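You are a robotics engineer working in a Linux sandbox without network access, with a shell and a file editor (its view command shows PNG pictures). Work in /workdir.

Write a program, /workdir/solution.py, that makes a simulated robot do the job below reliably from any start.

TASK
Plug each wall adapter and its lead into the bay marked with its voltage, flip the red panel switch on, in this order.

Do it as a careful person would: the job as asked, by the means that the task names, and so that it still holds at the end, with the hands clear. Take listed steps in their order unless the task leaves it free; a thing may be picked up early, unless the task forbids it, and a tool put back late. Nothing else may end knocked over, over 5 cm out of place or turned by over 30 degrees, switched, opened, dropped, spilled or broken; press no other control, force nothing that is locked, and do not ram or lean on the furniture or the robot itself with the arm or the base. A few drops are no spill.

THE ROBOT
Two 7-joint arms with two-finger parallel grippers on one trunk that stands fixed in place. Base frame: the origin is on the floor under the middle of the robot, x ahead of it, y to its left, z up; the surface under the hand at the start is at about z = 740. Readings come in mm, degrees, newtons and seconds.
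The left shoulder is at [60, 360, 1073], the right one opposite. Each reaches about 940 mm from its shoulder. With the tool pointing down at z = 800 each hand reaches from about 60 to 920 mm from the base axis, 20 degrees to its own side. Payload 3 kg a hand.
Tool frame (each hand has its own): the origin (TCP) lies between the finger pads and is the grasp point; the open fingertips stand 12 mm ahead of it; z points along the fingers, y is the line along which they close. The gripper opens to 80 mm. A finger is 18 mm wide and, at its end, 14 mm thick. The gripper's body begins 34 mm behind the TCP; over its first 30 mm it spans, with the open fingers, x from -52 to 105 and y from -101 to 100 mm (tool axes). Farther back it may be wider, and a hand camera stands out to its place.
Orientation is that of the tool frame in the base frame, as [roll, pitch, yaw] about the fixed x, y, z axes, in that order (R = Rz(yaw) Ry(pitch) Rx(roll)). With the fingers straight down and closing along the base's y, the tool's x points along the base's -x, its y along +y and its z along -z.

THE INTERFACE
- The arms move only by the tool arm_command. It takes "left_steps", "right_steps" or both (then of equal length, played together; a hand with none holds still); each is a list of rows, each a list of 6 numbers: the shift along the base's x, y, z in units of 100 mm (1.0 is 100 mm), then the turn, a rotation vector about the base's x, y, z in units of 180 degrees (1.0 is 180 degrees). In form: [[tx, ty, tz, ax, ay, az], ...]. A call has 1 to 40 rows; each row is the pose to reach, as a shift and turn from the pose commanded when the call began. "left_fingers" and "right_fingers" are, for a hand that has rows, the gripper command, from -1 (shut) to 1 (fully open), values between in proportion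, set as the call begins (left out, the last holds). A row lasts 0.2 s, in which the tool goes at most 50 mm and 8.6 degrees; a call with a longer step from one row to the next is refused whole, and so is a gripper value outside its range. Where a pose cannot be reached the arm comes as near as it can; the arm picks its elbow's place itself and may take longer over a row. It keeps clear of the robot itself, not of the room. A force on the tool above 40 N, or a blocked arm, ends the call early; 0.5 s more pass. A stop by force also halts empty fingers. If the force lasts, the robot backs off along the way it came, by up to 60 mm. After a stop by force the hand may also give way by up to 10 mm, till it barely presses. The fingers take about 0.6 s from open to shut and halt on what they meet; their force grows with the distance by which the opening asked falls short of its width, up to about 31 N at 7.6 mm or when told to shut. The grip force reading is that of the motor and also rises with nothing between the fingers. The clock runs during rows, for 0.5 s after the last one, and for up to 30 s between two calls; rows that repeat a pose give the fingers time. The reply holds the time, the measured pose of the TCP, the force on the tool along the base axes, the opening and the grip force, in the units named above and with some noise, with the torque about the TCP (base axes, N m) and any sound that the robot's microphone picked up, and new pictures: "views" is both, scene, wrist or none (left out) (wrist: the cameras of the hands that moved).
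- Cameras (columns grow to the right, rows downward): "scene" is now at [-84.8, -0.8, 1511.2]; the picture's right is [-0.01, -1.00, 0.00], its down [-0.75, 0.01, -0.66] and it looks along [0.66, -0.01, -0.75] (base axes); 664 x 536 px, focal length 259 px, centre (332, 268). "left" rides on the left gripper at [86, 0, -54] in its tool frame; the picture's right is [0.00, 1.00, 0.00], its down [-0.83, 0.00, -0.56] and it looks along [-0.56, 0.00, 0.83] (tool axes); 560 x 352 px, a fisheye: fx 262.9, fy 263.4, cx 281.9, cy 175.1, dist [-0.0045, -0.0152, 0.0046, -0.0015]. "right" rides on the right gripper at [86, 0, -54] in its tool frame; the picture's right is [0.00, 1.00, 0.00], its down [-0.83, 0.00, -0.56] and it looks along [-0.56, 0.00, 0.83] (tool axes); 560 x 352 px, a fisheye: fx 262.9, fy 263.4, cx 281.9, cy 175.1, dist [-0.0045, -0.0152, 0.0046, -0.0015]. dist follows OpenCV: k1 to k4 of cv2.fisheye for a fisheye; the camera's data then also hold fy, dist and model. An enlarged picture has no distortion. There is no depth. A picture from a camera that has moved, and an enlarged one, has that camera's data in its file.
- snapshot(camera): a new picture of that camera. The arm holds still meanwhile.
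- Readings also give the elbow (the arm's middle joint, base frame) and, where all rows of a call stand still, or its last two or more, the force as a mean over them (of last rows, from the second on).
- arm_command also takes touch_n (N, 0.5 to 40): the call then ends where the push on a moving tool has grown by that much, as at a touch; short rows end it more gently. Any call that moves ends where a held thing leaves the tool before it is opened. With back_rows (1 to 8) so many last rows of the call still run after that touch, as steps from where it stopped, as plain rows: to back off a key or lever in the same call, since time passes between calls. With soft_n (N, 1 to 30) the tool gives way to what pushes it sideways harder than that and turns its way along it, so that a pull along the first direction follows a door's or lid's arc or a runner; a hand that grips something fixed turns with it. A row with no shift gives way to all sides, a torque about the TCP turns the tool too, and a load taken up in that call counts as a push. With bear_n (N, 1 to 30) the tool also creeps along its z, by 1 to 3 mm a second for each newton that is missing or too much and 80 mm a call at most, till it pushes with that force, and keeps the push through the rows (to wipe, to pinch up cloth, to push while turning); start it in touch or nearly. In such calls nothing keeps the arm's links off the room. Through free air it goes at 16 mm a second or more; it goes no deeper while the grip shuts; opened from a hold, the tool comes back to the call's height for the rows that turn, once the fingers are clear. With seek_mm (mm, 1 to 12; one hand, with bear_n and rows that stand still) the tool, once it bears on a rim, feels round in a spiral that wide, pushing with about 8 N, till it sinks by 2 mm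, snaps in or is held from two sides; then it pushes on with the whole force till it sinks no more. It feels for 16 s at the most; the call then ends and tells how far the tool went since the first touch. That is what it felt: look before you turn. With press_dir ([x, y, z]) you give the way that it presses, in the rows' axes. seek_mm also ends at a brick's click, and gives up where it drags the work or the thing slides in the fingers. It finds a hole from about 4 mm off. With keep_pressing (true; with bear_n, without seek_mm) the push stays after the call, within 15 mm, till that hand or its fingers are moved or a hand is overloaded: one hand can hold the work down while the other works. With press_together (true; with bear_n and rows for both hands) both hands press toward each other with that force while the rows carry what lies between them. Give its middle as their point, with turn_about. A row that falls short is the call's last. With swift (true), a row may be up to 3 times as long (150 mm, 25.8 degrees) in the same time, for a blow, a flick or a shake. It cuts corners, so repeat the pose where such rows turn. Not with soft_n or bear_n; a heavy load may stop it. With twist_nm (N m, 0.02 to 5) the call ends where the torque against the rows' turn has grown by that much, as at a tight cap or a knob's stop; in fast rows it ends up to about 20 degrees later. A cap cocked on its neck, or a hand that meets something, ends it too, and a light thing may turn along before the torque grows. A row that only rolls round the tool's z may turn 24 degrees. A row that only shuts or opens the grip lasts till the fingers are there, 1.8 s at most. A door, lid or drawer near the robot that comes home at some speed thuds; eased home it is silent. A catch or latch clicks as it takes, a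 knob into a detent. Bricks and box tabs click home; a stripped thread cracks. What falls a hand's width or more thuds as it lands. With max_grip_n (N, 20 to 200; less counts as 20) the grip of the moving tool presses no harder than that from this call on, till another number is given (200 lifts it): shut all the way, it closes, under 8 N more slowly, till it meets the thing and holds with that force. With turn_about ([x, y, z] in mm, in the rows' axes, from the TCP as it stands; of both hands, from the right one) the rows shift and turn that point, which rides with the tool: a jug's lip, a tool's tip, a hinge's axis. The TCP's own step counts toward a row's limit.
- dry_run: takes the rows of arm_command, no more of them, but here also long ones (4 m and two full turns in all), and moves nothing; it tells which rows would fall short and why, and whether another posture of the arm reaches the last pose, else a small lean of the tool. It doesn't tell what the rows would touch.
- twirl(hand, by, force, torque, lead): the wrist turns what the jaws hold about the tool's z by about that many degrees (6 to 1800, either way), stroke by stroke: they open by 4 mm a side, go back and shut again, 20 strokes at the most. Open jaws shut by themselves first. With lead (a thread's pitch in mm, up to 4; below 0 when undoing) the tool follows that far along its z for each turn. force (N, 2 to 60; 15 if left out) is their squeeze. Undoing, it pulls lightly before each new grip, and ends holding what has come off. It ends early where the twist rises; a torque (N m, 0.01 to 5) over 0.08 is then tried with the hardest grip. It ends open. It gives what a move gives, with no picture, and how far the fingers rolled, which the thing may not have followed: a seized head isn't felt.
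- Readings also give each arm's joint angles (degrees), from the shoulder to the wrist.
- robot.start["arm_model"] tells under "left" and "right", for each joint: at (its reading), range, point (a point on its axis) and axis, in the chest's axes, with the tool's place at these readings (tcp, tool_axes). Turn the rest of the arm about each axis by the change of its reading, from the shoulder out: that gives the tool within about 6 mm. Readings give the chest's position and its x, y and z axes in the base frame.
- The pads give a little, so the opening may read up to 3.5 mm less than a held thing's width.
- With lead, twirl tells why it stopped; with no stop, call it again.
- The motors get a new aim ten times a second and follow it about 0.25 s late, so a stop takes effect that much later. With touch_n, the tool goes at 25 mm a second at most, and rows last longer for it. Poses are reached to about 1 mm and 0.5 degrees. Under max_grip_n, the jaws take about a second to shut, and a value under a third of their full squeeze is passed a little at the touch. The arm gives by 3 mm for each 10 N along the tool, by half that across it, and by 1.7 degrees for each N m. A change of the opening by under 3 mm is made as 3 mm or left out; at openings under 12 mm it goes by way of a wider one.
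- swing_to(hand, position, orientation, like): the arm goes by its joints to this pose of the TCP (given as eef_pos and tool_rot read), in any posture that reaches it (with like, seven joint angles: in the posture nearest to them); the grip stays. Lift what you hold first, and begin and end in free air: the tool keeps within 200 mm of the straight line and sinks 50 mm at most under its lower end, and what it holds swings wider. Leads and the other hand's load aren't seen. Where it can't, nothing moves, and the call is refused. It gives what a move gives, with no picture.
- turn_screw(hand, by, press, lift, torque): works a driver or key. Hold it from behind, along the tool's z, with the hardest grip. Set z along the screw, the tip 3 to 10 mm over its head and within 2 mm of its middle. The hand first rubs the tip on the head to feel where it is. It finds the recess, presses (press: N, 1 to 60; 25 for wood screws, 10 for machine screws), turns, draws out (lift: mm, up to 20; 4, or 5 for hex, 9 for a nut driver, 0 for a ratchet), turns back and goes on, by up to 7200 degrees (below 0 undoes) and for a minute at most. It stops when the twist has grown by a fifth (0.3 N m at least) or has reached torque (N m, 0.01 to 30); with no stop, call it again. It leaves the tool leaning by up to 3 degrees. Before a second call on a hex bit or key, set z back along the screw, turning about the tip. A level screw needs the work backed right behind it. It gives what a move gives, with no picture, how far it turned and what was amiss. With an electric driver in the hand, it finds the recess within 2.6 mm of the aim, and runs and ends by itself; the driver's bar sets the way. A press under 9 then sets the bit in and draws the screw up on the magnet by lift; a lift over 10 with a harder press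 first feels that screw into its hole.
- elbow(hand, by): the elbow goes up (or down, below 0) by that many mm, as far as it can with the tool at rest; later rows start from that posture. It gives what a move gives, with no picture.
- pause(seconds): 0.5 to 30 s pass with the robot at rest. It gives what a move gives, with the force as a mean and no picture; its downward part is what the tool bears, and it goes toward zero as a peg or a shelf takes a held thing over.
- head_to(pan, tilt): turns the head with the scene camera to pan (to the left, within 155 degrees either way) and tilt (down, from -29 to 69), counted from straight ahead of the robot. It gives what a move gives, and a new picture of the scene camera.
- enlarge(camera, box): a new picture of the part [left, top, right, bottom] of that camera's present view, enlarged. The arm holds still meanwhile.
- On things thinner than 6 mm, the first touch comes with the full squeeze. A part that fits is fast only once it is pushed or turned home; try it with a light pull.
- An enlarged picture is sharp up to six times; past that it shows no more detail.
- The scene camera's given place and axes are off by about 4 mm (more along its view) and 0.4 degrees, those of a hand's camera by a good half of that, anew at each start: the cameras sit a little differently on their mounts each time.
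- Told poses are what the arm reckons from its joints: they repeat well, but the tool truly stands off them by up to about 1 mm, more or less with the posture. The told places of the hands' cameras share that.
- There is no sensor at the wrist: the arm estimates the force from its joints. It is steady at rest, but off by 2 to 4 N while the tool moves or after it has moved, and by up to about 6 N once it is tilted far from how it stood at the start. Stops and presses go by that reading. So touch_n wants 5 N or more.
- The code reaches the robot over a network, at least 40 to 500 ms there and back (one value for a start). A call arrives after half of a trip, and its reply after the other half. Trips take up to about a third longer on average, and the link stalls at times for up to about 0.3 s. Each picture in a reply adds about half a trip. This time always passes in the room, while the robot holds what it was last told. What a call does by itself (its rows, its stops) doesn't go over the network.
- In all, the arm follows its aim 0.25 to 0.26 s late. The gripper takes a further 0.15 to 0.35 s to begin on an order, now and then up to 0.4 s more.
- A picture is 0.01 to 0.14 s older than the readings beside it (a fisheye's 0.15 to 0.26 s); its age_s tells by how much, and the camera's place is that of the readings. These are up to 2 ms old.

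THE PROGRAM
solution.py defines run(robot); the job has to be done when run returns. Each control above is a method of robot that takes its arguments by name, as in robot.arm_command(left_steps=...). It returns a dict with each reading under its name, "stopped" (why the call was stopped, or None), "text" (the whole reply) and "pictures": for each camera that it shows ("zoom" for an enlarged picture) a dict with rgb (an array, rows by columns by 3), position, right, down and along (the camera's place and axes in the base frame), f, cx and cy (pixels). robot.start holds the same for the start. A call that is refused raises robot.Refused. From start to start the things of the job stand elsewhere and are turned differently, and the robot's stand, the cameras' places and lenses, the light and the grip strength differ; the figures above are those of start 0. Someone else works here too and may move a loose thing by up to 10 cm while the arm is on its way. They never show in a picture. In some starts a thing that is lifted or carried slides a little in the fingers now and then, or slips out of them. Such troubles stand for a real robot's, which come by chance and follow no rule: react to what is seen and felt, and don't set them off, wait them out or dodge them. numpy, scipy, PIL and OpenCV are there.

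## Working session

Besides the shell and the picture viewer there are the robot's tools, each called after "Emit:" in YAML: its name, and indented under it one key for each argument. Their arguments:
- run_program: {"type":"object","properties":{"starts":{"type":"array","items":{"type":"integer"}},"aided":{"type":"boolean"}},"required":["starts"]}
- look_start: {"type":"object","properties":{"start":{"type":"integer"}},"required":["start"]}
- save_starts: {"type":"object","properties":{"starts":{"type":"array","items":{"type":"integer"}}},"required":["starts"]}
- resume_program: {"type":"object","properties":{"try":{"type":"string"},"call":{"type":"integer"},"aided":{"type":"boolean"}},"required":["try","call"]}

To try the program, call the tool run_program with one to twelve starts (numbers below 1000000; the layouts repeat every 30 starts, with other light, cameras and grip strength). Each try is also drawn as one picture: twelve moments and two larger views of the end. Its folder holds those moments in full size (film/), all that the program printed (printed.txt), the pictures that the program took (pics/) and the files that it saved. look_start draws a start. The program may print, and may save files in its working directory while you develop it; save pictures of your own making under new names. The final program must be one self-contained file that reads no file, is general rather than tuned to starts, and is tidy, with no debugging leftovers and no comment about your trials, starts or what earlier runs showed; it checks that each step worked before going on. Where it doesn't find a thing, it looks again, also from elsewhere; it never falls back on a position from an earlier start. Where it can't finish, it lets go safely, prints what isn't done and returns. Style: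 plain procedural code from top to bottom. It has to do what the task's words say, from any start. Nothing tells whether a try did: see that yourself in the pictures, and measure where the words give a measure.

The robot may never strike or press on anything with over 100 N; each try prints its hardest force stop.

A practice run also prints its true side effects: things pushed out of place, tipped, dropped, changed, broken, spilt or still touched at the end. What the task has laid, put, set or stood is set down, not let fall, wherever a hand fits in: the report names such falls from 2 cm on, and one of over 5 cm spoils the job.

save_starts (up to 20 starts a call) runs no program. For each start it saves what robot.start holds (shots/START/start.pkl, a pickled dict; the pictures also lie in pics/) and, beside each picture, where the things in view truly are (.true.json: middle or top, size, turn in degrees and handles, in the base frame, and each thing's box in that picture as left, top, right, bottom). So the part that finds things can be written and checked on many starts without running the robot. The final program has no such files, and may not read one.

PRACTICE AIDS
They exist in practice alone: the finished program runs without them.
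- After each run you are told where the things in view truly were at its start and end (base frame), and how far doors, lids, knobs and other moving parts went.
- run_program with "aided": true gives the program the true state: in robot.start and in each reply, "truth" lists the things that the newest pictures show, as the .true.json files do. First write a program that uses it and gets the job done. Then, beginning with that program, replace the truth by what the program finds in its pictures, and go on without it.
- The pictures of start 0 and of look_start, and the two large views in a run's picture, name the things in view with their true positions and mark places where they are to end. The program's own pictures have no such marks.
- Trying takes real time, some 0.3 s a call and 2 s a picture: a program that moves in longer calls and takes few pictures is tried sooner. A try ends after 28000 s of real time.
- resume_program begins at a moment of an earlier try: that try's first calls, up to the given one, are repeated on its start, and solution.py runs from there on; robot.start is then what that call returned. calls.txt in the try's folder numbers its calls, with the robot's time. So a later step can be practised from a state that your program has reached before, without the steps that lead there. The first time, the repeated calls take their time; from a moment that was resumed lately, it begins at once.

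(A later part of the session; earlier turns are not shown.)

```bash
cd /workdir && ls && wc -l src/*.py && cat mk.sh && cat src/a_see.py
```

```text
dev
mk.sh
pics
runs
shots
solution.py
src
src_v1
src_v2
src_v3
start0
  412 src/a_see.py
  222 src/b_plan.py
  508 src/c_act.py
  103 src/d_dbg.py
 1245 total
#!/bin/sh
cd /workdir/src && cat a_see.py b_plan.py c_act.py > ../dev/prog.py && cat ../dev/prog.py ${1-d_dbg.py} > ../solution.py && python3 -c "import ast;ast.parse(open('/workdir/solution.py').read())"
"""Plug each wall adapter and its lead into the bay of its voltage, then flip the red switch on.

Everything is planned in the panel's frame: x points into its face (0 on the face), y to the
left (0 at the switch), z is the height over the floor. Poses are 4 x 4 matrices, in mm.
A thing's own x points along its pins. A hand's own x points to its camera and its fingers
along -z. Bays are numbered from the switch, and a thing is known by its key:
(kind, number of the bay whose marking it bears).
"""
import collections
import itertools
import math

import cv2
import numpy as np
from numpy.linalg import inv, norm
from scipy.optimize import least_squares, minimize
from scipy.spatial.transform import Rotation

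TABLE = 740.0
HANDS = ("left", "right")

# The panel
BAYS = 94.0 + 112.0 * np.arange(5)
HOLE_Z = TABLE + 40.0
HOLES = np.array([[0.0, bay + y, HOLE_Z] for bay in BAYS for y in (28.5, 9.5, -33.0)])
PIVOT_Z = TABLE + 62.0

# The things, measured from their middles
KEYS = [(kind, bay) for kind in ("adapter", "plug") for bay in range(len(BAYS))]
LYING_Z = {"adapter": TABLE + 14.0, "plug": TABLE + 5.6, "lead": TABLE + 1.6}
TIP = {"adapter": 49.5, "plug": 22.5}
HOME_X = {"adapter": -30.5, "plug": -13.0}
HOME_Y = {"adapter": 19.0, "plug": -33.0}

# Classes of pixels: 0 to 4 are the colours of the bays' markings
BLACK, MAT = 5, 6


# ---------------------------------------------------------------- geometry

def pose(x=0.0, y=0.0, z=0.0, yaw=0.0, lean=0.0):
    T = np.eye(4)
    T[:3, :3] = Rotation.from_euler("ZY", [yaw, -lean], degrees=True).as_matrix()
    T[:3, 3] = x, y, z
    return T


def nudge(v):
    """The pose of a shift (mm) and a rotation vector (degrees), or many such."""
    v = np.array(v, float)
    T = np.zeros(v.shape[:-1] + (4, 4))
    T[..., :3, :3] = Rotation.from_rotvec(v[..., 3:], degrees=True).as_matrix()
    T[..., :3, 3] = v[..., :3]
    T[..., 3, 3] = 1
    return T


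def nudges(ways, *values):
    """Every combination of the values for three of the six ways to move."""
    v = np.zeros((math.prod(map(len, values)), 6))
    v[:, ways] = grid(*values)
    return v


def apply(T, points):
    """The points as placed by a pose, or by each of many poses."""
    shift = T[:3, 3] if T.ndim == 2 else T[:, None, :3, 3]
    return np.asarray(points, float) @ T[..., :3, :3].swapaxes(-1, -2) + shift


def yaw_of(T):
    return math.degrees(math.atan2(-T[0, 1], T[1, 1]))


def apart(A, B):
    """Distance and angle between two poses."""
    return norm(A[:3, 3] - B[:3, 3]), math.degrees(Rotation.from_matrix(A[:3, :3] @ B[:3, :3].T).magnitude())


def grid(xs, ys, zs):
    return np.stack(np.meshgrid(xs, ys, zs, indexing="ij"), -1).reshape(-1, 3).astype(float)


def home(key):
    kind, bay = key
    return pose(HOME_X[kind], BAYS[bay] + HOME_Y[kind], HOLE_Z)


# ---------------------------------------------------------------- cameras

def camera(picture, frame=np.eye(4), mount=np.zeros(6)):
    """A picture with its camera's pose in the given frame, corrected for the mount's error."""
    T = np.eye(4)
    T[:3] = np.array([picture[name] for name in ("right", "down", "along", "position")], float).T
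    return dict(picture, T=inv(frame) @ T @ nudge(mount), rgb=np.asarray(picture["rgb"], np.float32))


def project(cam, points):
    x, y, z = np.moveaxis((points - cam["T"][:3, 3]) @ cam["T"][:3, :3], -1, 0)
    if cam.get("model") == "fisheye":
        r = np.hypot(x, y) + 1e-9
        t = np.minimum(np.arctan2(r, z), 1.5)
        scale = t * np.polyval([*cam["dist"][::-1], 1.0], t * t) / r
    else:
        scale = 1.0 / np.maximum(z, 1e-3)
    return np.stack([cam["cx"] + cam["f"] * x * scale, cam["cy"] + cam.get("fy", cam["f"]) * y * scale], -1)


def in_view(cam, points):
    pixels = project(cam, points)
    return ((pixels > 2) & (pixels < np.array(cam["rgb"].shape[1::-1]) - 2)).all(-1)


def sample(cam, image, points):
    """The image's values where the points show (0 outside of it)."""
    pixels = np.clip(project(cam, points) - 0.5, -9, 9999).astype(np.float32).reshape(-1, 1, 2)
    parts = [cv2.remap(image, pixels[i:i + 30000], None, cv2.INTER_LINEAR) for i in range(0, len(pixels), 30000)]
    return np.concatenate(parts).reshape(points.shape[:-1] + image.shape[2:])


def median_colour(cams, points):
    return np.median(np.concatenate([sample(c, c["rgb"], points)[in_view(c, points)] for c in cams]), 0) + 10


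# ---------------------------------------------------------------- finding the panel

def match_panel(cam, xs, ys, yaws):
    """The score and the pose, among those given, at which the bay plates and their dark frame fit best."""
    bright = grid([0], (BAYS[:, None] + [-46, -15, 46]).ravel(), TABLE + np.array([18, 52, 76]))
    gaps = grid([0], np.r_[BAYS + 56, 36, 22, -25], TABLE + np.array([18, 35, 52, 76, 100]))
    rims = grid([0], (BAYS[:, None] + [-30, 30]).ravel(), TABLE + np.array([7, 120]))
    points = np.r_[bright, gaps, rims]
    wanted = np.arange(len(points)) < len(bright)
    light = np.log(cam["rgb"].max(2) + 20)
    best = (-1.0, np.eye(4))
    for yaw in yaws:
        poses = nudge(nudges([0, 1, 5], xs, ys, [yaw]))
        values = sample(cam, light, apply(poses, points))
        seen = values > 2.9
        count = seen.sum(1, keepdims=True) + 1e-6
        a = seen * (values - (values * seen).sum(1, keepdims=True) / count)
        b = seen * (wanted - (wanted * seen).sum(1, keepdims=True) / count)
        score = (a * b).sum(1) / np.sqrt(((a * a).sum(1) + 1) * (b * b).sum(1) + 1e-6)
        score *= count[:, 0] > 0.7 * count.max()
        best = max(best, (score.max(), poses[score.argmax()]), key=lambda found: found[0])
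    return best


def find_holes(cam):
    """The socket holes that show near their expected places, each with the pixel of its middle."""
    found = []
    steps = np.arange(-40, 41) * 0.25
    patch = grid([0], steps, steps)
    for hole in HOLES:
        sight = hole - cam["T"][:3, 3]
        if not in_view(cam, hole + patch).all() or sight[0] < 0.4 * norm(sight):
            continue
        grey = sample(cam, cam["rgb"], hole + patch).mean(1)
        spots = cv2.GaussianBlur(grey.reshape(81, 81), (0, 0), 5).ravel()
        middle = patch[np.where(np.abs(patch).max(1) < 5.5, spots, 999).argmin()]
        for _ in range(3):
            near = norm(patch - middle, axis=1) < 4.8
            low, high = np.percentile(grey[near], [5, 85])
            weight = near * np.clip((0.8 * high + 0.2 * low - grey) / (0.6 * (high - low) + 1e-3), 0, 1) + 1e-9
            middle = weight @ patch / weight.sum()
        if low < 0.6 * high and 4.5 < math.sqrt(weight.sum() / math.pi) / 2 < 7.5:
            found.append((hole, project(cam, hole + middle)))
    return found


def calibrate(pictures, frame):
    """Fit the panel's frame and the camera's mount error to the holes. None if too few holes fit."""
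    near = np.arange(-24, 25, 1.5)
    cams = [camera(p, frame @ match_panel(camera(p, frame), near, near, [0])[1]) for p in pictures]
    told = [camera(p, frame) for p in pictures]

    def corrected(v):
        return [dict(cam, T=inv(pose(v[0], v[1], 0, v[2])) @ cam["T"] @ nudge(v[3:])) for cam in told]

    def errors(v):
        parts = [v[3:6] / [2, 2, 3.5], v[6:] / 0.25]
        for cam, found in zip(corrected(v), sightings):
            holes, pixels = map(np.array, zip(*found))
            mm_per_pixel = norm(holes - cam["T"][:3, 3], axis=1, keepdims=True) / cam["f"]
            parts.append(((project(cam, holes) - pixels) * mm_per_pixel / 0.3).ravel())
        return np.concatenate(parts)

    v = np.zeros(9)
    for loss in ("soft_l1", "cauchy"):
        sightings = [find_holes(cam) for cam in cams]
        if min(map(len, sightings)) < 4:
            return None
        v = least_squares(errors, v, loss=loss).x
        cams = corrected(v)
    if np.mean(np.abs(errors(v)[6:]) < 2.5) < 0.85:
        return None
    mat = median_colour(cams, grid(np.arange(-250, -10, 6), np.arange(0, 600, 6), [TABLE]))
    return {"frame": frame @ pose(v[0], v[1], 0, v[2]), "mount": v[3:], "mat": mat}


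# ---------------------------------------------------------------- finding the things

def tint(rgb, mat):
    """Colour without brightness, as against the mat's: this takes out a camera's colour cast."""
    ratio = rgb / mat
    return ratio / ratio.mean(-1, keepdims=True)


def read_palette(cams, mat):
    """Tints from full to washed out: of each bay's voltage marking, of neutral (the plates) and of the mat."""
    marks = [grid([0], bay + np.arange(-48, 49, 2), TABLE + np.arange(83, 114, 2)) for bay in BAYS]
    plates = grid([0], (BAYS[:, None] + [-46, -15, 46]).ravel(), TABLE + np.arange(18, 76, 2))
    neutral = tint(median_colour(cams, plates), mat)
    colours = np.array([tint(median_colour(cams, mark), mat) for mark in marks])
    return np.array([[*(neutral + full * (colours - neutral)), neutral, np.ones(3)]
                     for full in (1.0, 0.75, 0.55, 0.4)], np.float32)


def classify(cam, mat, palette):
    """Give each pixel its brightness over the mat near it, and how far it is of each colour, black or mat."""
    rgb = cv2.GaussianBlur(cam["rgb"], (0, 0), 0.7) + 10
    tints = tint(rgb, mat).astype(np.float32)[..., None, :]
    cost = np.min([((tints - shades) ** 2).sum(-1) for shades in palette], 0) / 0.09 ** 2
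    level = np.log((rgb / mat).max(2)).astype(np.float32)
    on_mat = (cost[..., MAT] < 1.0).astype(np.float32)
    usual = np.median(level[on_mat > 0]) if on_mat.any() else 0.0
    wide = (int(0.3 * cam["f"]) | 1,) * 2
    level -= (cv2.blur(on_mat * level, wide) + 0.03 * usual) / (cv2.blur(on_mat, wide) + 0.03)
    colourless = norm(palette[0, :BLACK] - palette[0, BLACK], axis=1) < 0.2
    cost[..., :BLACK] += (np.minimum(level[..., None] - np.where(colourless, 0.6, 0.25), 0) / 0.2) ** 2
    cost[..., BLACK] += (np.maximum(level + 0.05, 0) / 0.15) ** 2
    cost[..., BLACK] *= np.clip(1.4 + level, 0.1, 1)
    cost[..., MAT] += (np.maximum(np.abs(level) - 0.35, 0) / 0.2) ** 2
    weight = np.exp(-0.5 * (cost - cost.min(-1, keepdims=True))).astype(np.float32)
    classes = np.ascontiguousarray(np.moveaxis(weight / weight.sum(-1, keepdims=True), -1, 0))
    return dict(cam, level=level, classes=classes)


def likeness(cam, key, poses):
    """How much the picture looks like this thing at each of the poses, from 0 to 1."""
    kind, bay = key
    colour, black = cam["classes"][bay], cam["classes"][BLACK]

    def read(image, *parts):
        return sample(cam, image, apply(poses, np.concatenate(parts)))

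    def border(out):
        return (grid(np.arange(-28, 23, 6), [-17 - out, 17 + out], [14]),
                grid([24 + out, -32 - out], np.arange(-14, 15, 4), [14]))

    if kind == "adapter":
        label = read(colour, *border(-2), grid([19, 0, -3, -11], [-10, 0, 10], [14])).mean(-1)
        step = read(cam["level"], *border(-1.7)) - read(cam["level"], *border(1.7))
        return label * (0.2 + 0.8 * np.clip(step / 0.5, 0, 1).mean(-1))
    band = read(colour, grid([3.5, 5.5, 7.5], [-3.5, 0, 3.5], [3])).mean(-1)
    body = read(black, grid([-2, -6, -10], [-3, 0, 3], [2]), grid([-14, -17, -20], [0], [1])).mean(-1)
    flanks = grid(np.arange(-20, 13, 4), [-9, 9], [0])
    return band * body * (1 - 0.6 * read(black, flanks).mean(-1)) * (1 - 0.4 * read(colour, flanks).mean(-1))


def best_place(cam, key, T, ways, reach, turn):
    """The likeliest pose within `reach` mm and `turn` degrees of T, by two shifts and a turn, and its likeness."""
    while True:
        shifts = np.linspace(-reach, reach, 9 if reach < 15 else 15)
        v = nudges(ways, shifts, shifts, np.linspace(-turn, turn, max(3, int(turn / 8)) * 2 + 1))
        poses = T @ nudge(v)
        score = likeness(cam, key, poses)
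        best = (score - 1e-3 * norm(v[:, :3], axis=1) - 2e-4 * norm(v[:, 3:], axis=1)).argmax()
        T = poses[best]
        if reach < 3:
            return score[best], T
        reach, turn = reach / 3, min(turn / 2, 10)


def outline(kind, eye):
    """Points on a thing's sharp edges as seen from `eye` (in its own frame), and their outward normals."""
    if kind == "adapter":
        sides = [(grid(np.arange(-30, 23, 2), [s * 16.9], [14]), [0, s, 0]) for s in (-1, 1)]
        ends = [(grid([-4 + s * 28.1], np.arange(-14, 15, 2), [14]), [s, 0, 0]) for s in (-1, 1)]
        parts, roll = sides + ends, np.eye(4)
    else:
        arc = np.radians(np.arange(-55, 56, 10))
        ring = np.stack([0 * arc, np.sin(arc), np.cos(arc)], 1)
        parts = [(ring * (5.2 if s * eye[0] > 0 else 5.8) + [5.5 + 4 * s, 0, 0], [s, 0, 0]) for s in (-1, 1)]
        for s in (-1, 1):
            parts += [(grid(np.arange(3, 8.1, 0.5), [s * 5.8], [0]), [0, s, 0]),
                      (grid(np.arange(-11, 0), [s * 5.15], [0]), [0, s, 0]),
                      (np.array([[x, s * (4.4 + 0.1 * x), 0] for x in range(-21, -13)]), [0, s, 0])]
        roll = nudge([0, 0, 0, math.degrees(math.atan2(-eye[1], eye[2])), 0, 0])
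    points = np.concatenate([p for p, _ in parts])
    normals = np.concatenate([np.tile(n, (len(p), 1)) for p, n in parts])
    return apply(roll, points), apply(roll, normals)


def fit_edges(cam, key, T, leeway, hidden=-99.0):
    """Move T till the thing's edges lie on the picture's; `leeway` is how far each of the six ways may go.

    Behind x = `hidden`, the fingers cover a plug's flanks.
    """
    kind, bay = key
    free = np.nonzero(leeway)[0]
    v = np.zeros(6)
    for span in (2.0, 1.6, 1.3, 1.3):
        now = T @ nudge(v)
        eye = apply(inv(now), cam["T"][:3, 3])
        points, normals = outline(kind, eye)
        across = apply(now, points[:, None] + normals[:, None] * np.linspace(-span, span, 14)[:, None])
        profile = sample(cam, cam["rgb"], across)
        outside = profile[:, -2:].mean(1)
        contrast = profile[:, :2].mean(1) - outside
        share = np.einsum("nsc,nc->ns", profile - outside[:, None], contrast) / ((contrast ** 2).sum(1) + 1)[:, None]
        offset = (np.clip(share, 0, 1).mean(1) - 0.5) * 2 * span * 14 / 13
        black, colour = (sample(cam, cam["classes"][c], across[:, [0, -1]]) for c in (BLACK, bay))
        own = np.where(points[:, :1] < 1, black, colour) if kind == "plug" else colour
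        good = (own[:, 0] > 0.4) & (norm(contrast, axis=1) > 12) & in_view(cam, across).all(1)
        if kind == "plug":
            good &= (own[:, 1] < 0.5) & ((points[:, 0] > hidden) | (np.abs(points[:, 1]) < 3.6))
        else:
            good &= contrast.sum(1) > 0
        if good.sum() < (8 if hidden > 0 else 16):
            return None
        points, normals = points[good], normals[good]
        edge = points + normals * offset[good, None]
        along = np.cross(normals, eye - points if kind == "plug" else [0, 0, 1])
        pixels = project(cam, apply(now, edge))
        tangent = project(cam, apply(now, edge + along / norm(along, axis=1, keepdims=True))) - pixels
        normal = tangent[:, ::-1] * [1, -1] / (tangent ** 2).sum(1, keepdims=True)

        def errors(moves):
            v[free] = moves
            misfit = ((project(cam, apply(T @ nudge(v), points)) - pixels) * normal).sum(1)
            return np.r_[misfit / 0.15, moves / np.array(leeway)[free]]

        v[free] = least_squares(errors, v[free], loss="soft_l1", max_nfev=12).x
    return T @ nudge(v)


def faces_forward(cam, key, T):
    """Tell an adapter's front from its back by the label's small print and its bar code."""
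    def mean(image, rows):
        return sample(cam, image, apply(T, grid(rows, np.arange(-10, 11), [14]))).mean()

    grey, colour = np.log(cam["rgb"].mean(2) + 10), cam["classes"][key[1]]
    return mean(grey, [-1.2]) - mean(grey, [-6.8]) + 0.3 * (mean(colour, [8, 12, 16]) - mean(colour, [-16, -20, -24])) > 0


def locate(cam, key, T, reach, turn):
    """The level pose of a thing that is expected near T, or None if it isn't seen there."""
    score, T = best_place(cam, key, T, [0, 1, 5], reach, turn)
    T = fit_edges(cam, key, T, [3, 3, 0, 0, 0, 6]) if score > 0.35 else None
    if T is not None and key[0] == "adapter" and not faces_forward(cam, key, T):
        return T @ pose(-8, yaw=180)
    return T


def search(cam, key, adapters):
    """Look over the whole mat for a lying thing, leaving out the labels of the adapters already found."""
    kind, bay = key
    xs, ys = np.arange(-400, -5, 2), np.arange(-130, 720, 2)
    spots = grid(xs, ys, [LYING_Z[kind] + (14 if kind == "adapter" else 3)])
    plan = sample(cam, cam["classes"][bay], spots)
    eye = cam["T"][:3, 3]
    for T in adapters:
        on_top = eye + (spots - eye) * (T[2, 3] + 14 - eye[2]) / (spots[:, 2:] - eye[2])
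        plan[(np.abs(apply(inv(T), on_top)[:, :2] - [-4, 0]) < [33, 21]).all(1)] = 0
    plan = plan.reshape(len(xs), len(ys))
    size = 6 if kind == "adapter" else 1.5
    blobs = cv2.GaussianBlur(plan, (0, 0), size) - cv2.GaussianBlur(plan, (0, 0), 3 * size)
    peaks = np.flatnonzero((blobs == cv2.dilate(blobs, np.ones((9, 9)))) & (blobs > 0.1))
    best = (0.0, None)
    for i in peaks[np.argsort(-blobs.ravel()[peaks])][:5 if kind == "adapter" else 12]:
        seed = pose(*spots[i, :2], LYING_Z[kind])
        score, T = best_place(cam, key, seed, [0, 1, 5], 12 if kind == "adapter" else 7, 180)
        around = apply(T, grid(*[np.linspace(-1.2, 1.2, 12) * TIP[kind]] * 2, [0]))
        score *= min(1.0, sample(cam, cam["classes"][MAT], around).mean() / 0.35)
        best = max(best, (score, T), key=lambda found: found[0])
    return best


def in_socket(cam, key):
    """The pose of a thing that sticks in its socket, all the way or not, or None."""
    score, T = best_place(cam, key, home(key) @ pose(-3), [0, 1, 5], 6, 6)
    return pose(T[0, 3], *home(key)[1:3, 3]) if score > 0.5 else None


def edge_field(cam, blur):
    """Which way the picture's edges run at each pixel; faint ones count less."""
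    grey = cv2.GaussianBlur(np.log(cam["rgb"].max(2) + 25), (0, 0), blur)
    slope = np.dstack(np.gradient(grey)) * blur
    return slope / (norm(slope, axis=2, keepdims=True) + 0.04)


def follow_label(before, first, after, T):
    """A held adapter's pose near T at which its label shows as it did at `first` before, and the misfit."""
    label = grid(np.arange(-34, 27, 0.6), np.arange(-19, 19, 0.6), [14])
    pixel = norm(T[:3, 3] - after["T"][:3, 3]) / after["f"]
    v = None
    for blur in (1.0, 0.5, 0.2):
        was = sample(before, edge_field(before, blur / pixel), apply(first, label))
        strong = np.argsort(-norm(was, axis=1))[:3000:10 if v is None else 2]
        field = edge_field(after, blur / pixel)

        def misfit(moves):
            now = sample(after, field, apply(T @ nudge(np.insert(moves, [1, 2, 3], 0, -1)), label[strong]))
            return ((now - was[strong]) ** 2).sum(-1).mean(-1)

        if v is None:
            tries = grid(np.arange(-12, 13), np.arange(-10, 11, 2.5), np.arange(-24, 25, 4))
            v = tries[misfit(tries).argmin()]
        simplex = v + np.r_[np.zeros((1, 3)), np.diag([1, 2, 4]) * blur]
        v = minimize(misfit, v, method="Nelder-Mead", options={"initial_simplex": simplex, "xatol": 0.03}).x
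    return T @ nudge(np.insert(v, [1, 2, 3], 0)), misfit(v)
```

```bash
cd /workdir && cat src/b_plan.py
```

```text
def trace_lead(cam, plug):
    """Follow the lead from a lying plug: poses along it that point back to the plug, and how clear each is."""
    step, bends = 5.0, np.radians(np.arange(-12, 13, 3))
    paths = np.array([[[*apply(plug, [-TIP["plug"], 0, 0])[:2], math.radians(yaw_of(plug)), 0.0]]])
    totals = np.zeros(1)
    for _ in range(40):
        paths, bend = np.repeat(paths, len(bends), 0), np.tile(bends, len(paths))
        heading = paths[:, -1, 2] + bend
        c, s = np.cos(heading), np.sin(heading)
        spot = np.stack([paths[:, -1, 0] - step * c, paths[:, -1, 1] - step * s, 0 * c + LYING_Z["lead"]], 1)
        left, middle, right = (sample(cam, cam["level"], spot + off * np.stack([-s, c, 0 * c], 1)) for off in (3.5, 0, -3.5))
        clear = np.clip((np.minimum(left, right) - middle) / 0.5, 0, 1)
        totals = np.repeat(totals, len(bends)) + clear + 0.3 * (middle < -0.4) - 4 * bend ** 2
        paths = np.concatenate([paths, np.c_[spot[:, :2], heading, clear][:, None]], 1)
        order = np.argsort(-totals)
        _, first = np.unique(np.round(paths[order, -1, :3] * [2, 2, 15]), axis=0, return_index=True)
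        keep = order[np.sort(first)[:150]]
        paths, totals = paths[keep], totals[keep]
    return [(pose(x, y, LYING_Z["lead"], math.degrees(heading)), clear) for x, y, heading, clear in paths[0]]


# ---------------------------------------------------------------- planning

# Grips, best first: how far behind the thing's middle the TCP goes, and how far the hand leans
GRIPS = {"adapter": [(back, lean) for lean in (30, 38, 46) for back in (10, 17, 3, 23)],
         "plug": [(back, lean) for lean in (25, 33, 41) for back in (5.5, 8, 4)],
         "lead": [(0, 0), (4, 12), (5, 25)]}
OPENING = {"adapter": 53.0, "plug": 18.0, "lead": 14.0}
WIDTH = {"adapter": 41.8, "plug": 9.7}
TIPS_Z = {"adapter": TABLE + 3.5, "plug": TABLE + 1.1, "lead": TABLE + 0.9}
LANE_X = -150.0

# The bays are served from both ends inward. Things that wait keep this far from the present bay's holes,
# and a plug lies this far to the right of its adapter.
ORDER = (0, 1, 4, 3, 2)
ROOM = {"adapter": 56.0, "plug": 49.0}
PAIR = 53.0

# What stands fixed, as boxes (x from, x to, y from, y to, top): panel, switch, the things beside the mat
FIXED = [(0, 250, -40, 610, TABLE + 124), (-38, 0, -7, 7, TABLE + 70),
         (-600, 300, -900, -156, TABLE + 70), (-600, 300, 757, 1500, TABLE + 32)]
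# The things as such boxes, in their own frames
SHAPE = {"adapter": [(-35, 30, -19, 19, 14), (-49, 49, -11, 11, 4)], "plug": [(-22, 22, -6, 6, 6)]}


def hand_points(opening):
    """Points on the underside of a hand: fingers, body and camera."""
    def pair(ys):
        return np.r_[opening / 2 + np.array(ys), -opening / 2 - np.array(ys)]

    across = np.arange(-100, 101, 8)
    return np.concatenate([
        grid([-9, 0, 9], pair([0, 7, 14]), [-12, -3, 6]), grid([-10, 0, 10], pair([0, 10, 20]), [14]),
        grid([-10, 0, 10], pair([0, 13, 25]), [21]), grid([-22, -11, 0, 11, 22], across, [34]),
        grid([-27, 27], across, [45]), grid([-32, 32], across, [60, 80, 100]),
        grid([-52, -40], [-18, 0, 18], [47, 65, 83]),
        *(grid([x], [-14, 0, 14], [z]) for x, z in ((97, 49), (85, 55), (74, 61), (104, 60), (111, 70), (50, 78)))])


HAND_POINTS = {kind: hand_points(opening) for kind, opening in OPENING.items()}
BODY_POINTS = {"plug": grid(np.arange(-22, 23, 4), [-6, 6], [-5.5]),
               "adapter": np.r_[grid(np.linspace(-36, 30, 12), np.linspace(-21, 21, 7), [-14]),
                                grid([-49, -42, 40, 49], [-12, 0, 12], [-4])]}


def gap(points, boxes):
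    """The least distance from the points to boxes that reach down to the table."""
    boxes = np.array(boxes, float)[:, None]
    x = np.maximum(boxes[..., 0] - points[:, 0], points[:, 0] - boxes[..., 1])
    y = np.maximum(boxes[..., 2] - points[:, 1], points[:, 1] - boxes[..., 3])
    return norm(np.maximum([x, y, points[:, 2] - boxes[..., 4]], 0), axis=0).min()


def is_lying(T):
    return T[2, 3] < HOLE_Z - 10


def near(points, things, margin):
    """The keys of the things that the points come within the margin of."""
    return {key for key, T in things.items() if gap(apply(inv(T), points), SHAPE[key[0]]) < margin}


def touched(points, things, but, margin):
    """The keys of the lying things that the points come too near to, with "fixed" for all that can't give way."""
    lying = {key: T for key, T in things.items() if key != but and is_lying(T)}
    seated = {key: T for key, T in things.items() if key != but and not is_lying(T)}
    blocked = gap(points, FIXED) < 3 or near(points, seated, max(margin, 4))
    return near(points, lying, margin) | ({"fixed"} if blocked else set())


def grip_of(kind, back, lean):
    """The hand's pose in the frame of the thing that it holds."""
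    drop = 12 * math.cos(math.radians(lean)) + 9 * math.sin(math.radians(lean))
    return pose(-back, 0, TIPS_Z[kind] + drop - LYING_Z[kind], 0, lean)


def possible_grips(key, T, things, margin=0.5):
    """The grips on a thing at T that nothing fixed prevents, each with the lying things that are in its way."""
    for choice in GRIPS[key[0]]:
        grip = grip_of(key[0], *choice)
        hit = touched(apply(T @ grip, HAND_POINTS[key[0]]), things, key, margin)
        if "fixed" not in hit:
            yield grip, hit


def easiest_grip(key, things):
    return min(possible_grips(key, things[key], things), key=lambda option: len(option[1]), default=(None, None))


def waiting_range(world, key):
    """The ys between which a thing may lie while the present bay is served.

    The present lead must not come to lie over it, and must not cross itself.
    """
    kind, bay = key
    jack, mains = (home((part, world["bay"]))[1, 3] for part in ("plug", "adapter"))
    if bay == world["bay"]:
        return -math.inf, mains - PAIR if kind == "plug" else math.inf
    present, its = ([T[1, 3] for (_, other), T in world["things"].items() if other == b] for b in (world["bay"], bay))
    if np.mean(its) > np.mean(present):
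        return max(mains + ROOM["plug"], *present) + PAIR * (kind == "adapter"), math.inf
    return -math.inf, min(jack - ROOM["adapter"], *present) - PAIR * (kind == "plug")


def hemmed_in(key, T, bay, turn):
    """Whether the hand may find no grip on a thing at T, give or take this turn, once this bay is full."""
    kind = key[0]
    seated = {other: home(other) for other in (("adapter", bay), ("plug", bay)) if other != key}
    for yaw in (-turn, 0, turn):
        hands = (T @ pose(yaw=yaw) @ grip_of(kind, *choice) for choice in GRIPS[kind])
        if all(near(apply(hand, HAND_POINTS[kind]), seated, 8) for hand in hands):
            return True
    return False


def in_the_way(world, key):
    """The lying things that have to move before this one goes into its socket, in the order in which to take them."""
    kind, bay = key
    things = world["things"]
    lying = {other: T for other, T in things.items() if other != key and is_lying(T)}
    first = set()
    for T in (home(key), home(key) @ pose(-TIP[kind] - HOME_X[kind] - 6)):
        first |= near(apply(T, BODY_POINTS[kind]), lying, 5)
        first |= near(apply(T @ grip_of(kind, *GRIPS[kind][0]), HAND_POINTS[kind]), lying, 0.5)
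    for other, T in lying.items() if kind == "adapter" else ():
        low, high = waiting_range(world, other)
        if not low - 8 < T[1, 3] < high + 8 or hemmed_in(other, T, bay, 12):
            first.add(other)
    return sorted(first, key=lambda other: (other[1] == bay, -abs(things[other][1, 3] - things[key][1, 3])))


def first_step(key, world, chain=()):
    """What to take hold of first in order to get this thing moving, and how many steps that takes in all.

    Each time that a thing was handled since the last one went in counts as a step more.
    """
    grip, hit = easiest_grip(key, world["things"])
    tries = world["tries"]
    options = []
    if grip is not None and not hit:
        options.append((1 + tries[key], key))
    for other in (hit or set()) - set(chain):
        steps, step = first_step(other, world, chain + (key,))
        options.append((steps + len(hit), step))
    if key[0] == "plug" and is_lying(world["things"][key]):
        options.append((3.5 + tries["lead", key[1]], ("lead", key[1])))
    return min(options, default=(math.inf, key))


def next_job(world):
    """What to take next and whether it goes into its socket (else it makes way), or None if nothing can be done."""
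    for bay in ORDER:
        key = next((key for key in (("adapter", bay), ("plug", bay)) if key not in world["plugged"]), None)
        if key in world["things"]:
            world["bay"] = bay
            for other in [*in_the_way(world, key), key]:
                steps, step = first_step(other, world)
                if steps < (7 if other == key else 5):
                    return step, step == other == key
    return None


def black_share(cams, points):
    """The share of these points of the table that lie under leads or other things."""
    cam = max(cams, key=lambda cam: in_view(cam, points).sum())
    return sample(cam, cam["classes"][BLACK], points).mean()


def footprint(kind, T, xs, ys):
    """Points of the table, to both sides of a thing's axis."""
    return apply(T, grid(xs, np.r_[ys, -np.array(ys)], [TABLE + 2 - LYING_Z[kind]]))


def free_spot(world, key, grip):
    """A place on the mat where the thing is in nobody's way and can be taken again."""
    kind, bay = key
    others = {other: T for other, T in world["things"].items() if other != key}
    hands = [np.zeros((1, 3))]
    for other, T in others.items():
        its_grip = easiest_grip(other, others)[0] if is_lying(T) else None
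        if its_grip is not None:
            hands.append(apply(T @ its_grip, HAND_POINTS[other[0]]))
    hands = np.concatenate(hands)
    spots = grid(LANE_X + np.arange(-50, 21, 10), np.arange(-50, 665, 3), [LYING_Z[kind]])
    allowed = waiting_range(world, key)
    ys = spots[:, 1]
    cost = (np.abs(spots[:, 0] - LANE_X) + np.abs(ys - np.clip(world["things"][key][1, 3], *allowed))
            + 6 * np.abs(ys - np.clip(ys, *allowed)))
    options = []
    for i in np.argsort(cost):
        T = pose(*spots[i])
        if (touched(apply(T, BODY_POINTS[kind]), others, key, 15) or near(hands, {key: T}, 3)
                or touched(apply(T @ grip, HAND_POINTS[kind]), others, key, 3)
                or hemmed_in(key, T, world["bay"], 45 if kind == "plug" else 15)):
            continue
        under = footprint(kind, T, np.arange(-TIP[kind], TIP[kind], 3), np.arange(1, OPENING[kind] / 2 + 16, 2))
        options.append((cost[i] + 150 * black_share(world["survey"], under), T))
        if len(options) == 60:
            break
    return min(options, key=lambda option: option[0])[1] if options else None
```

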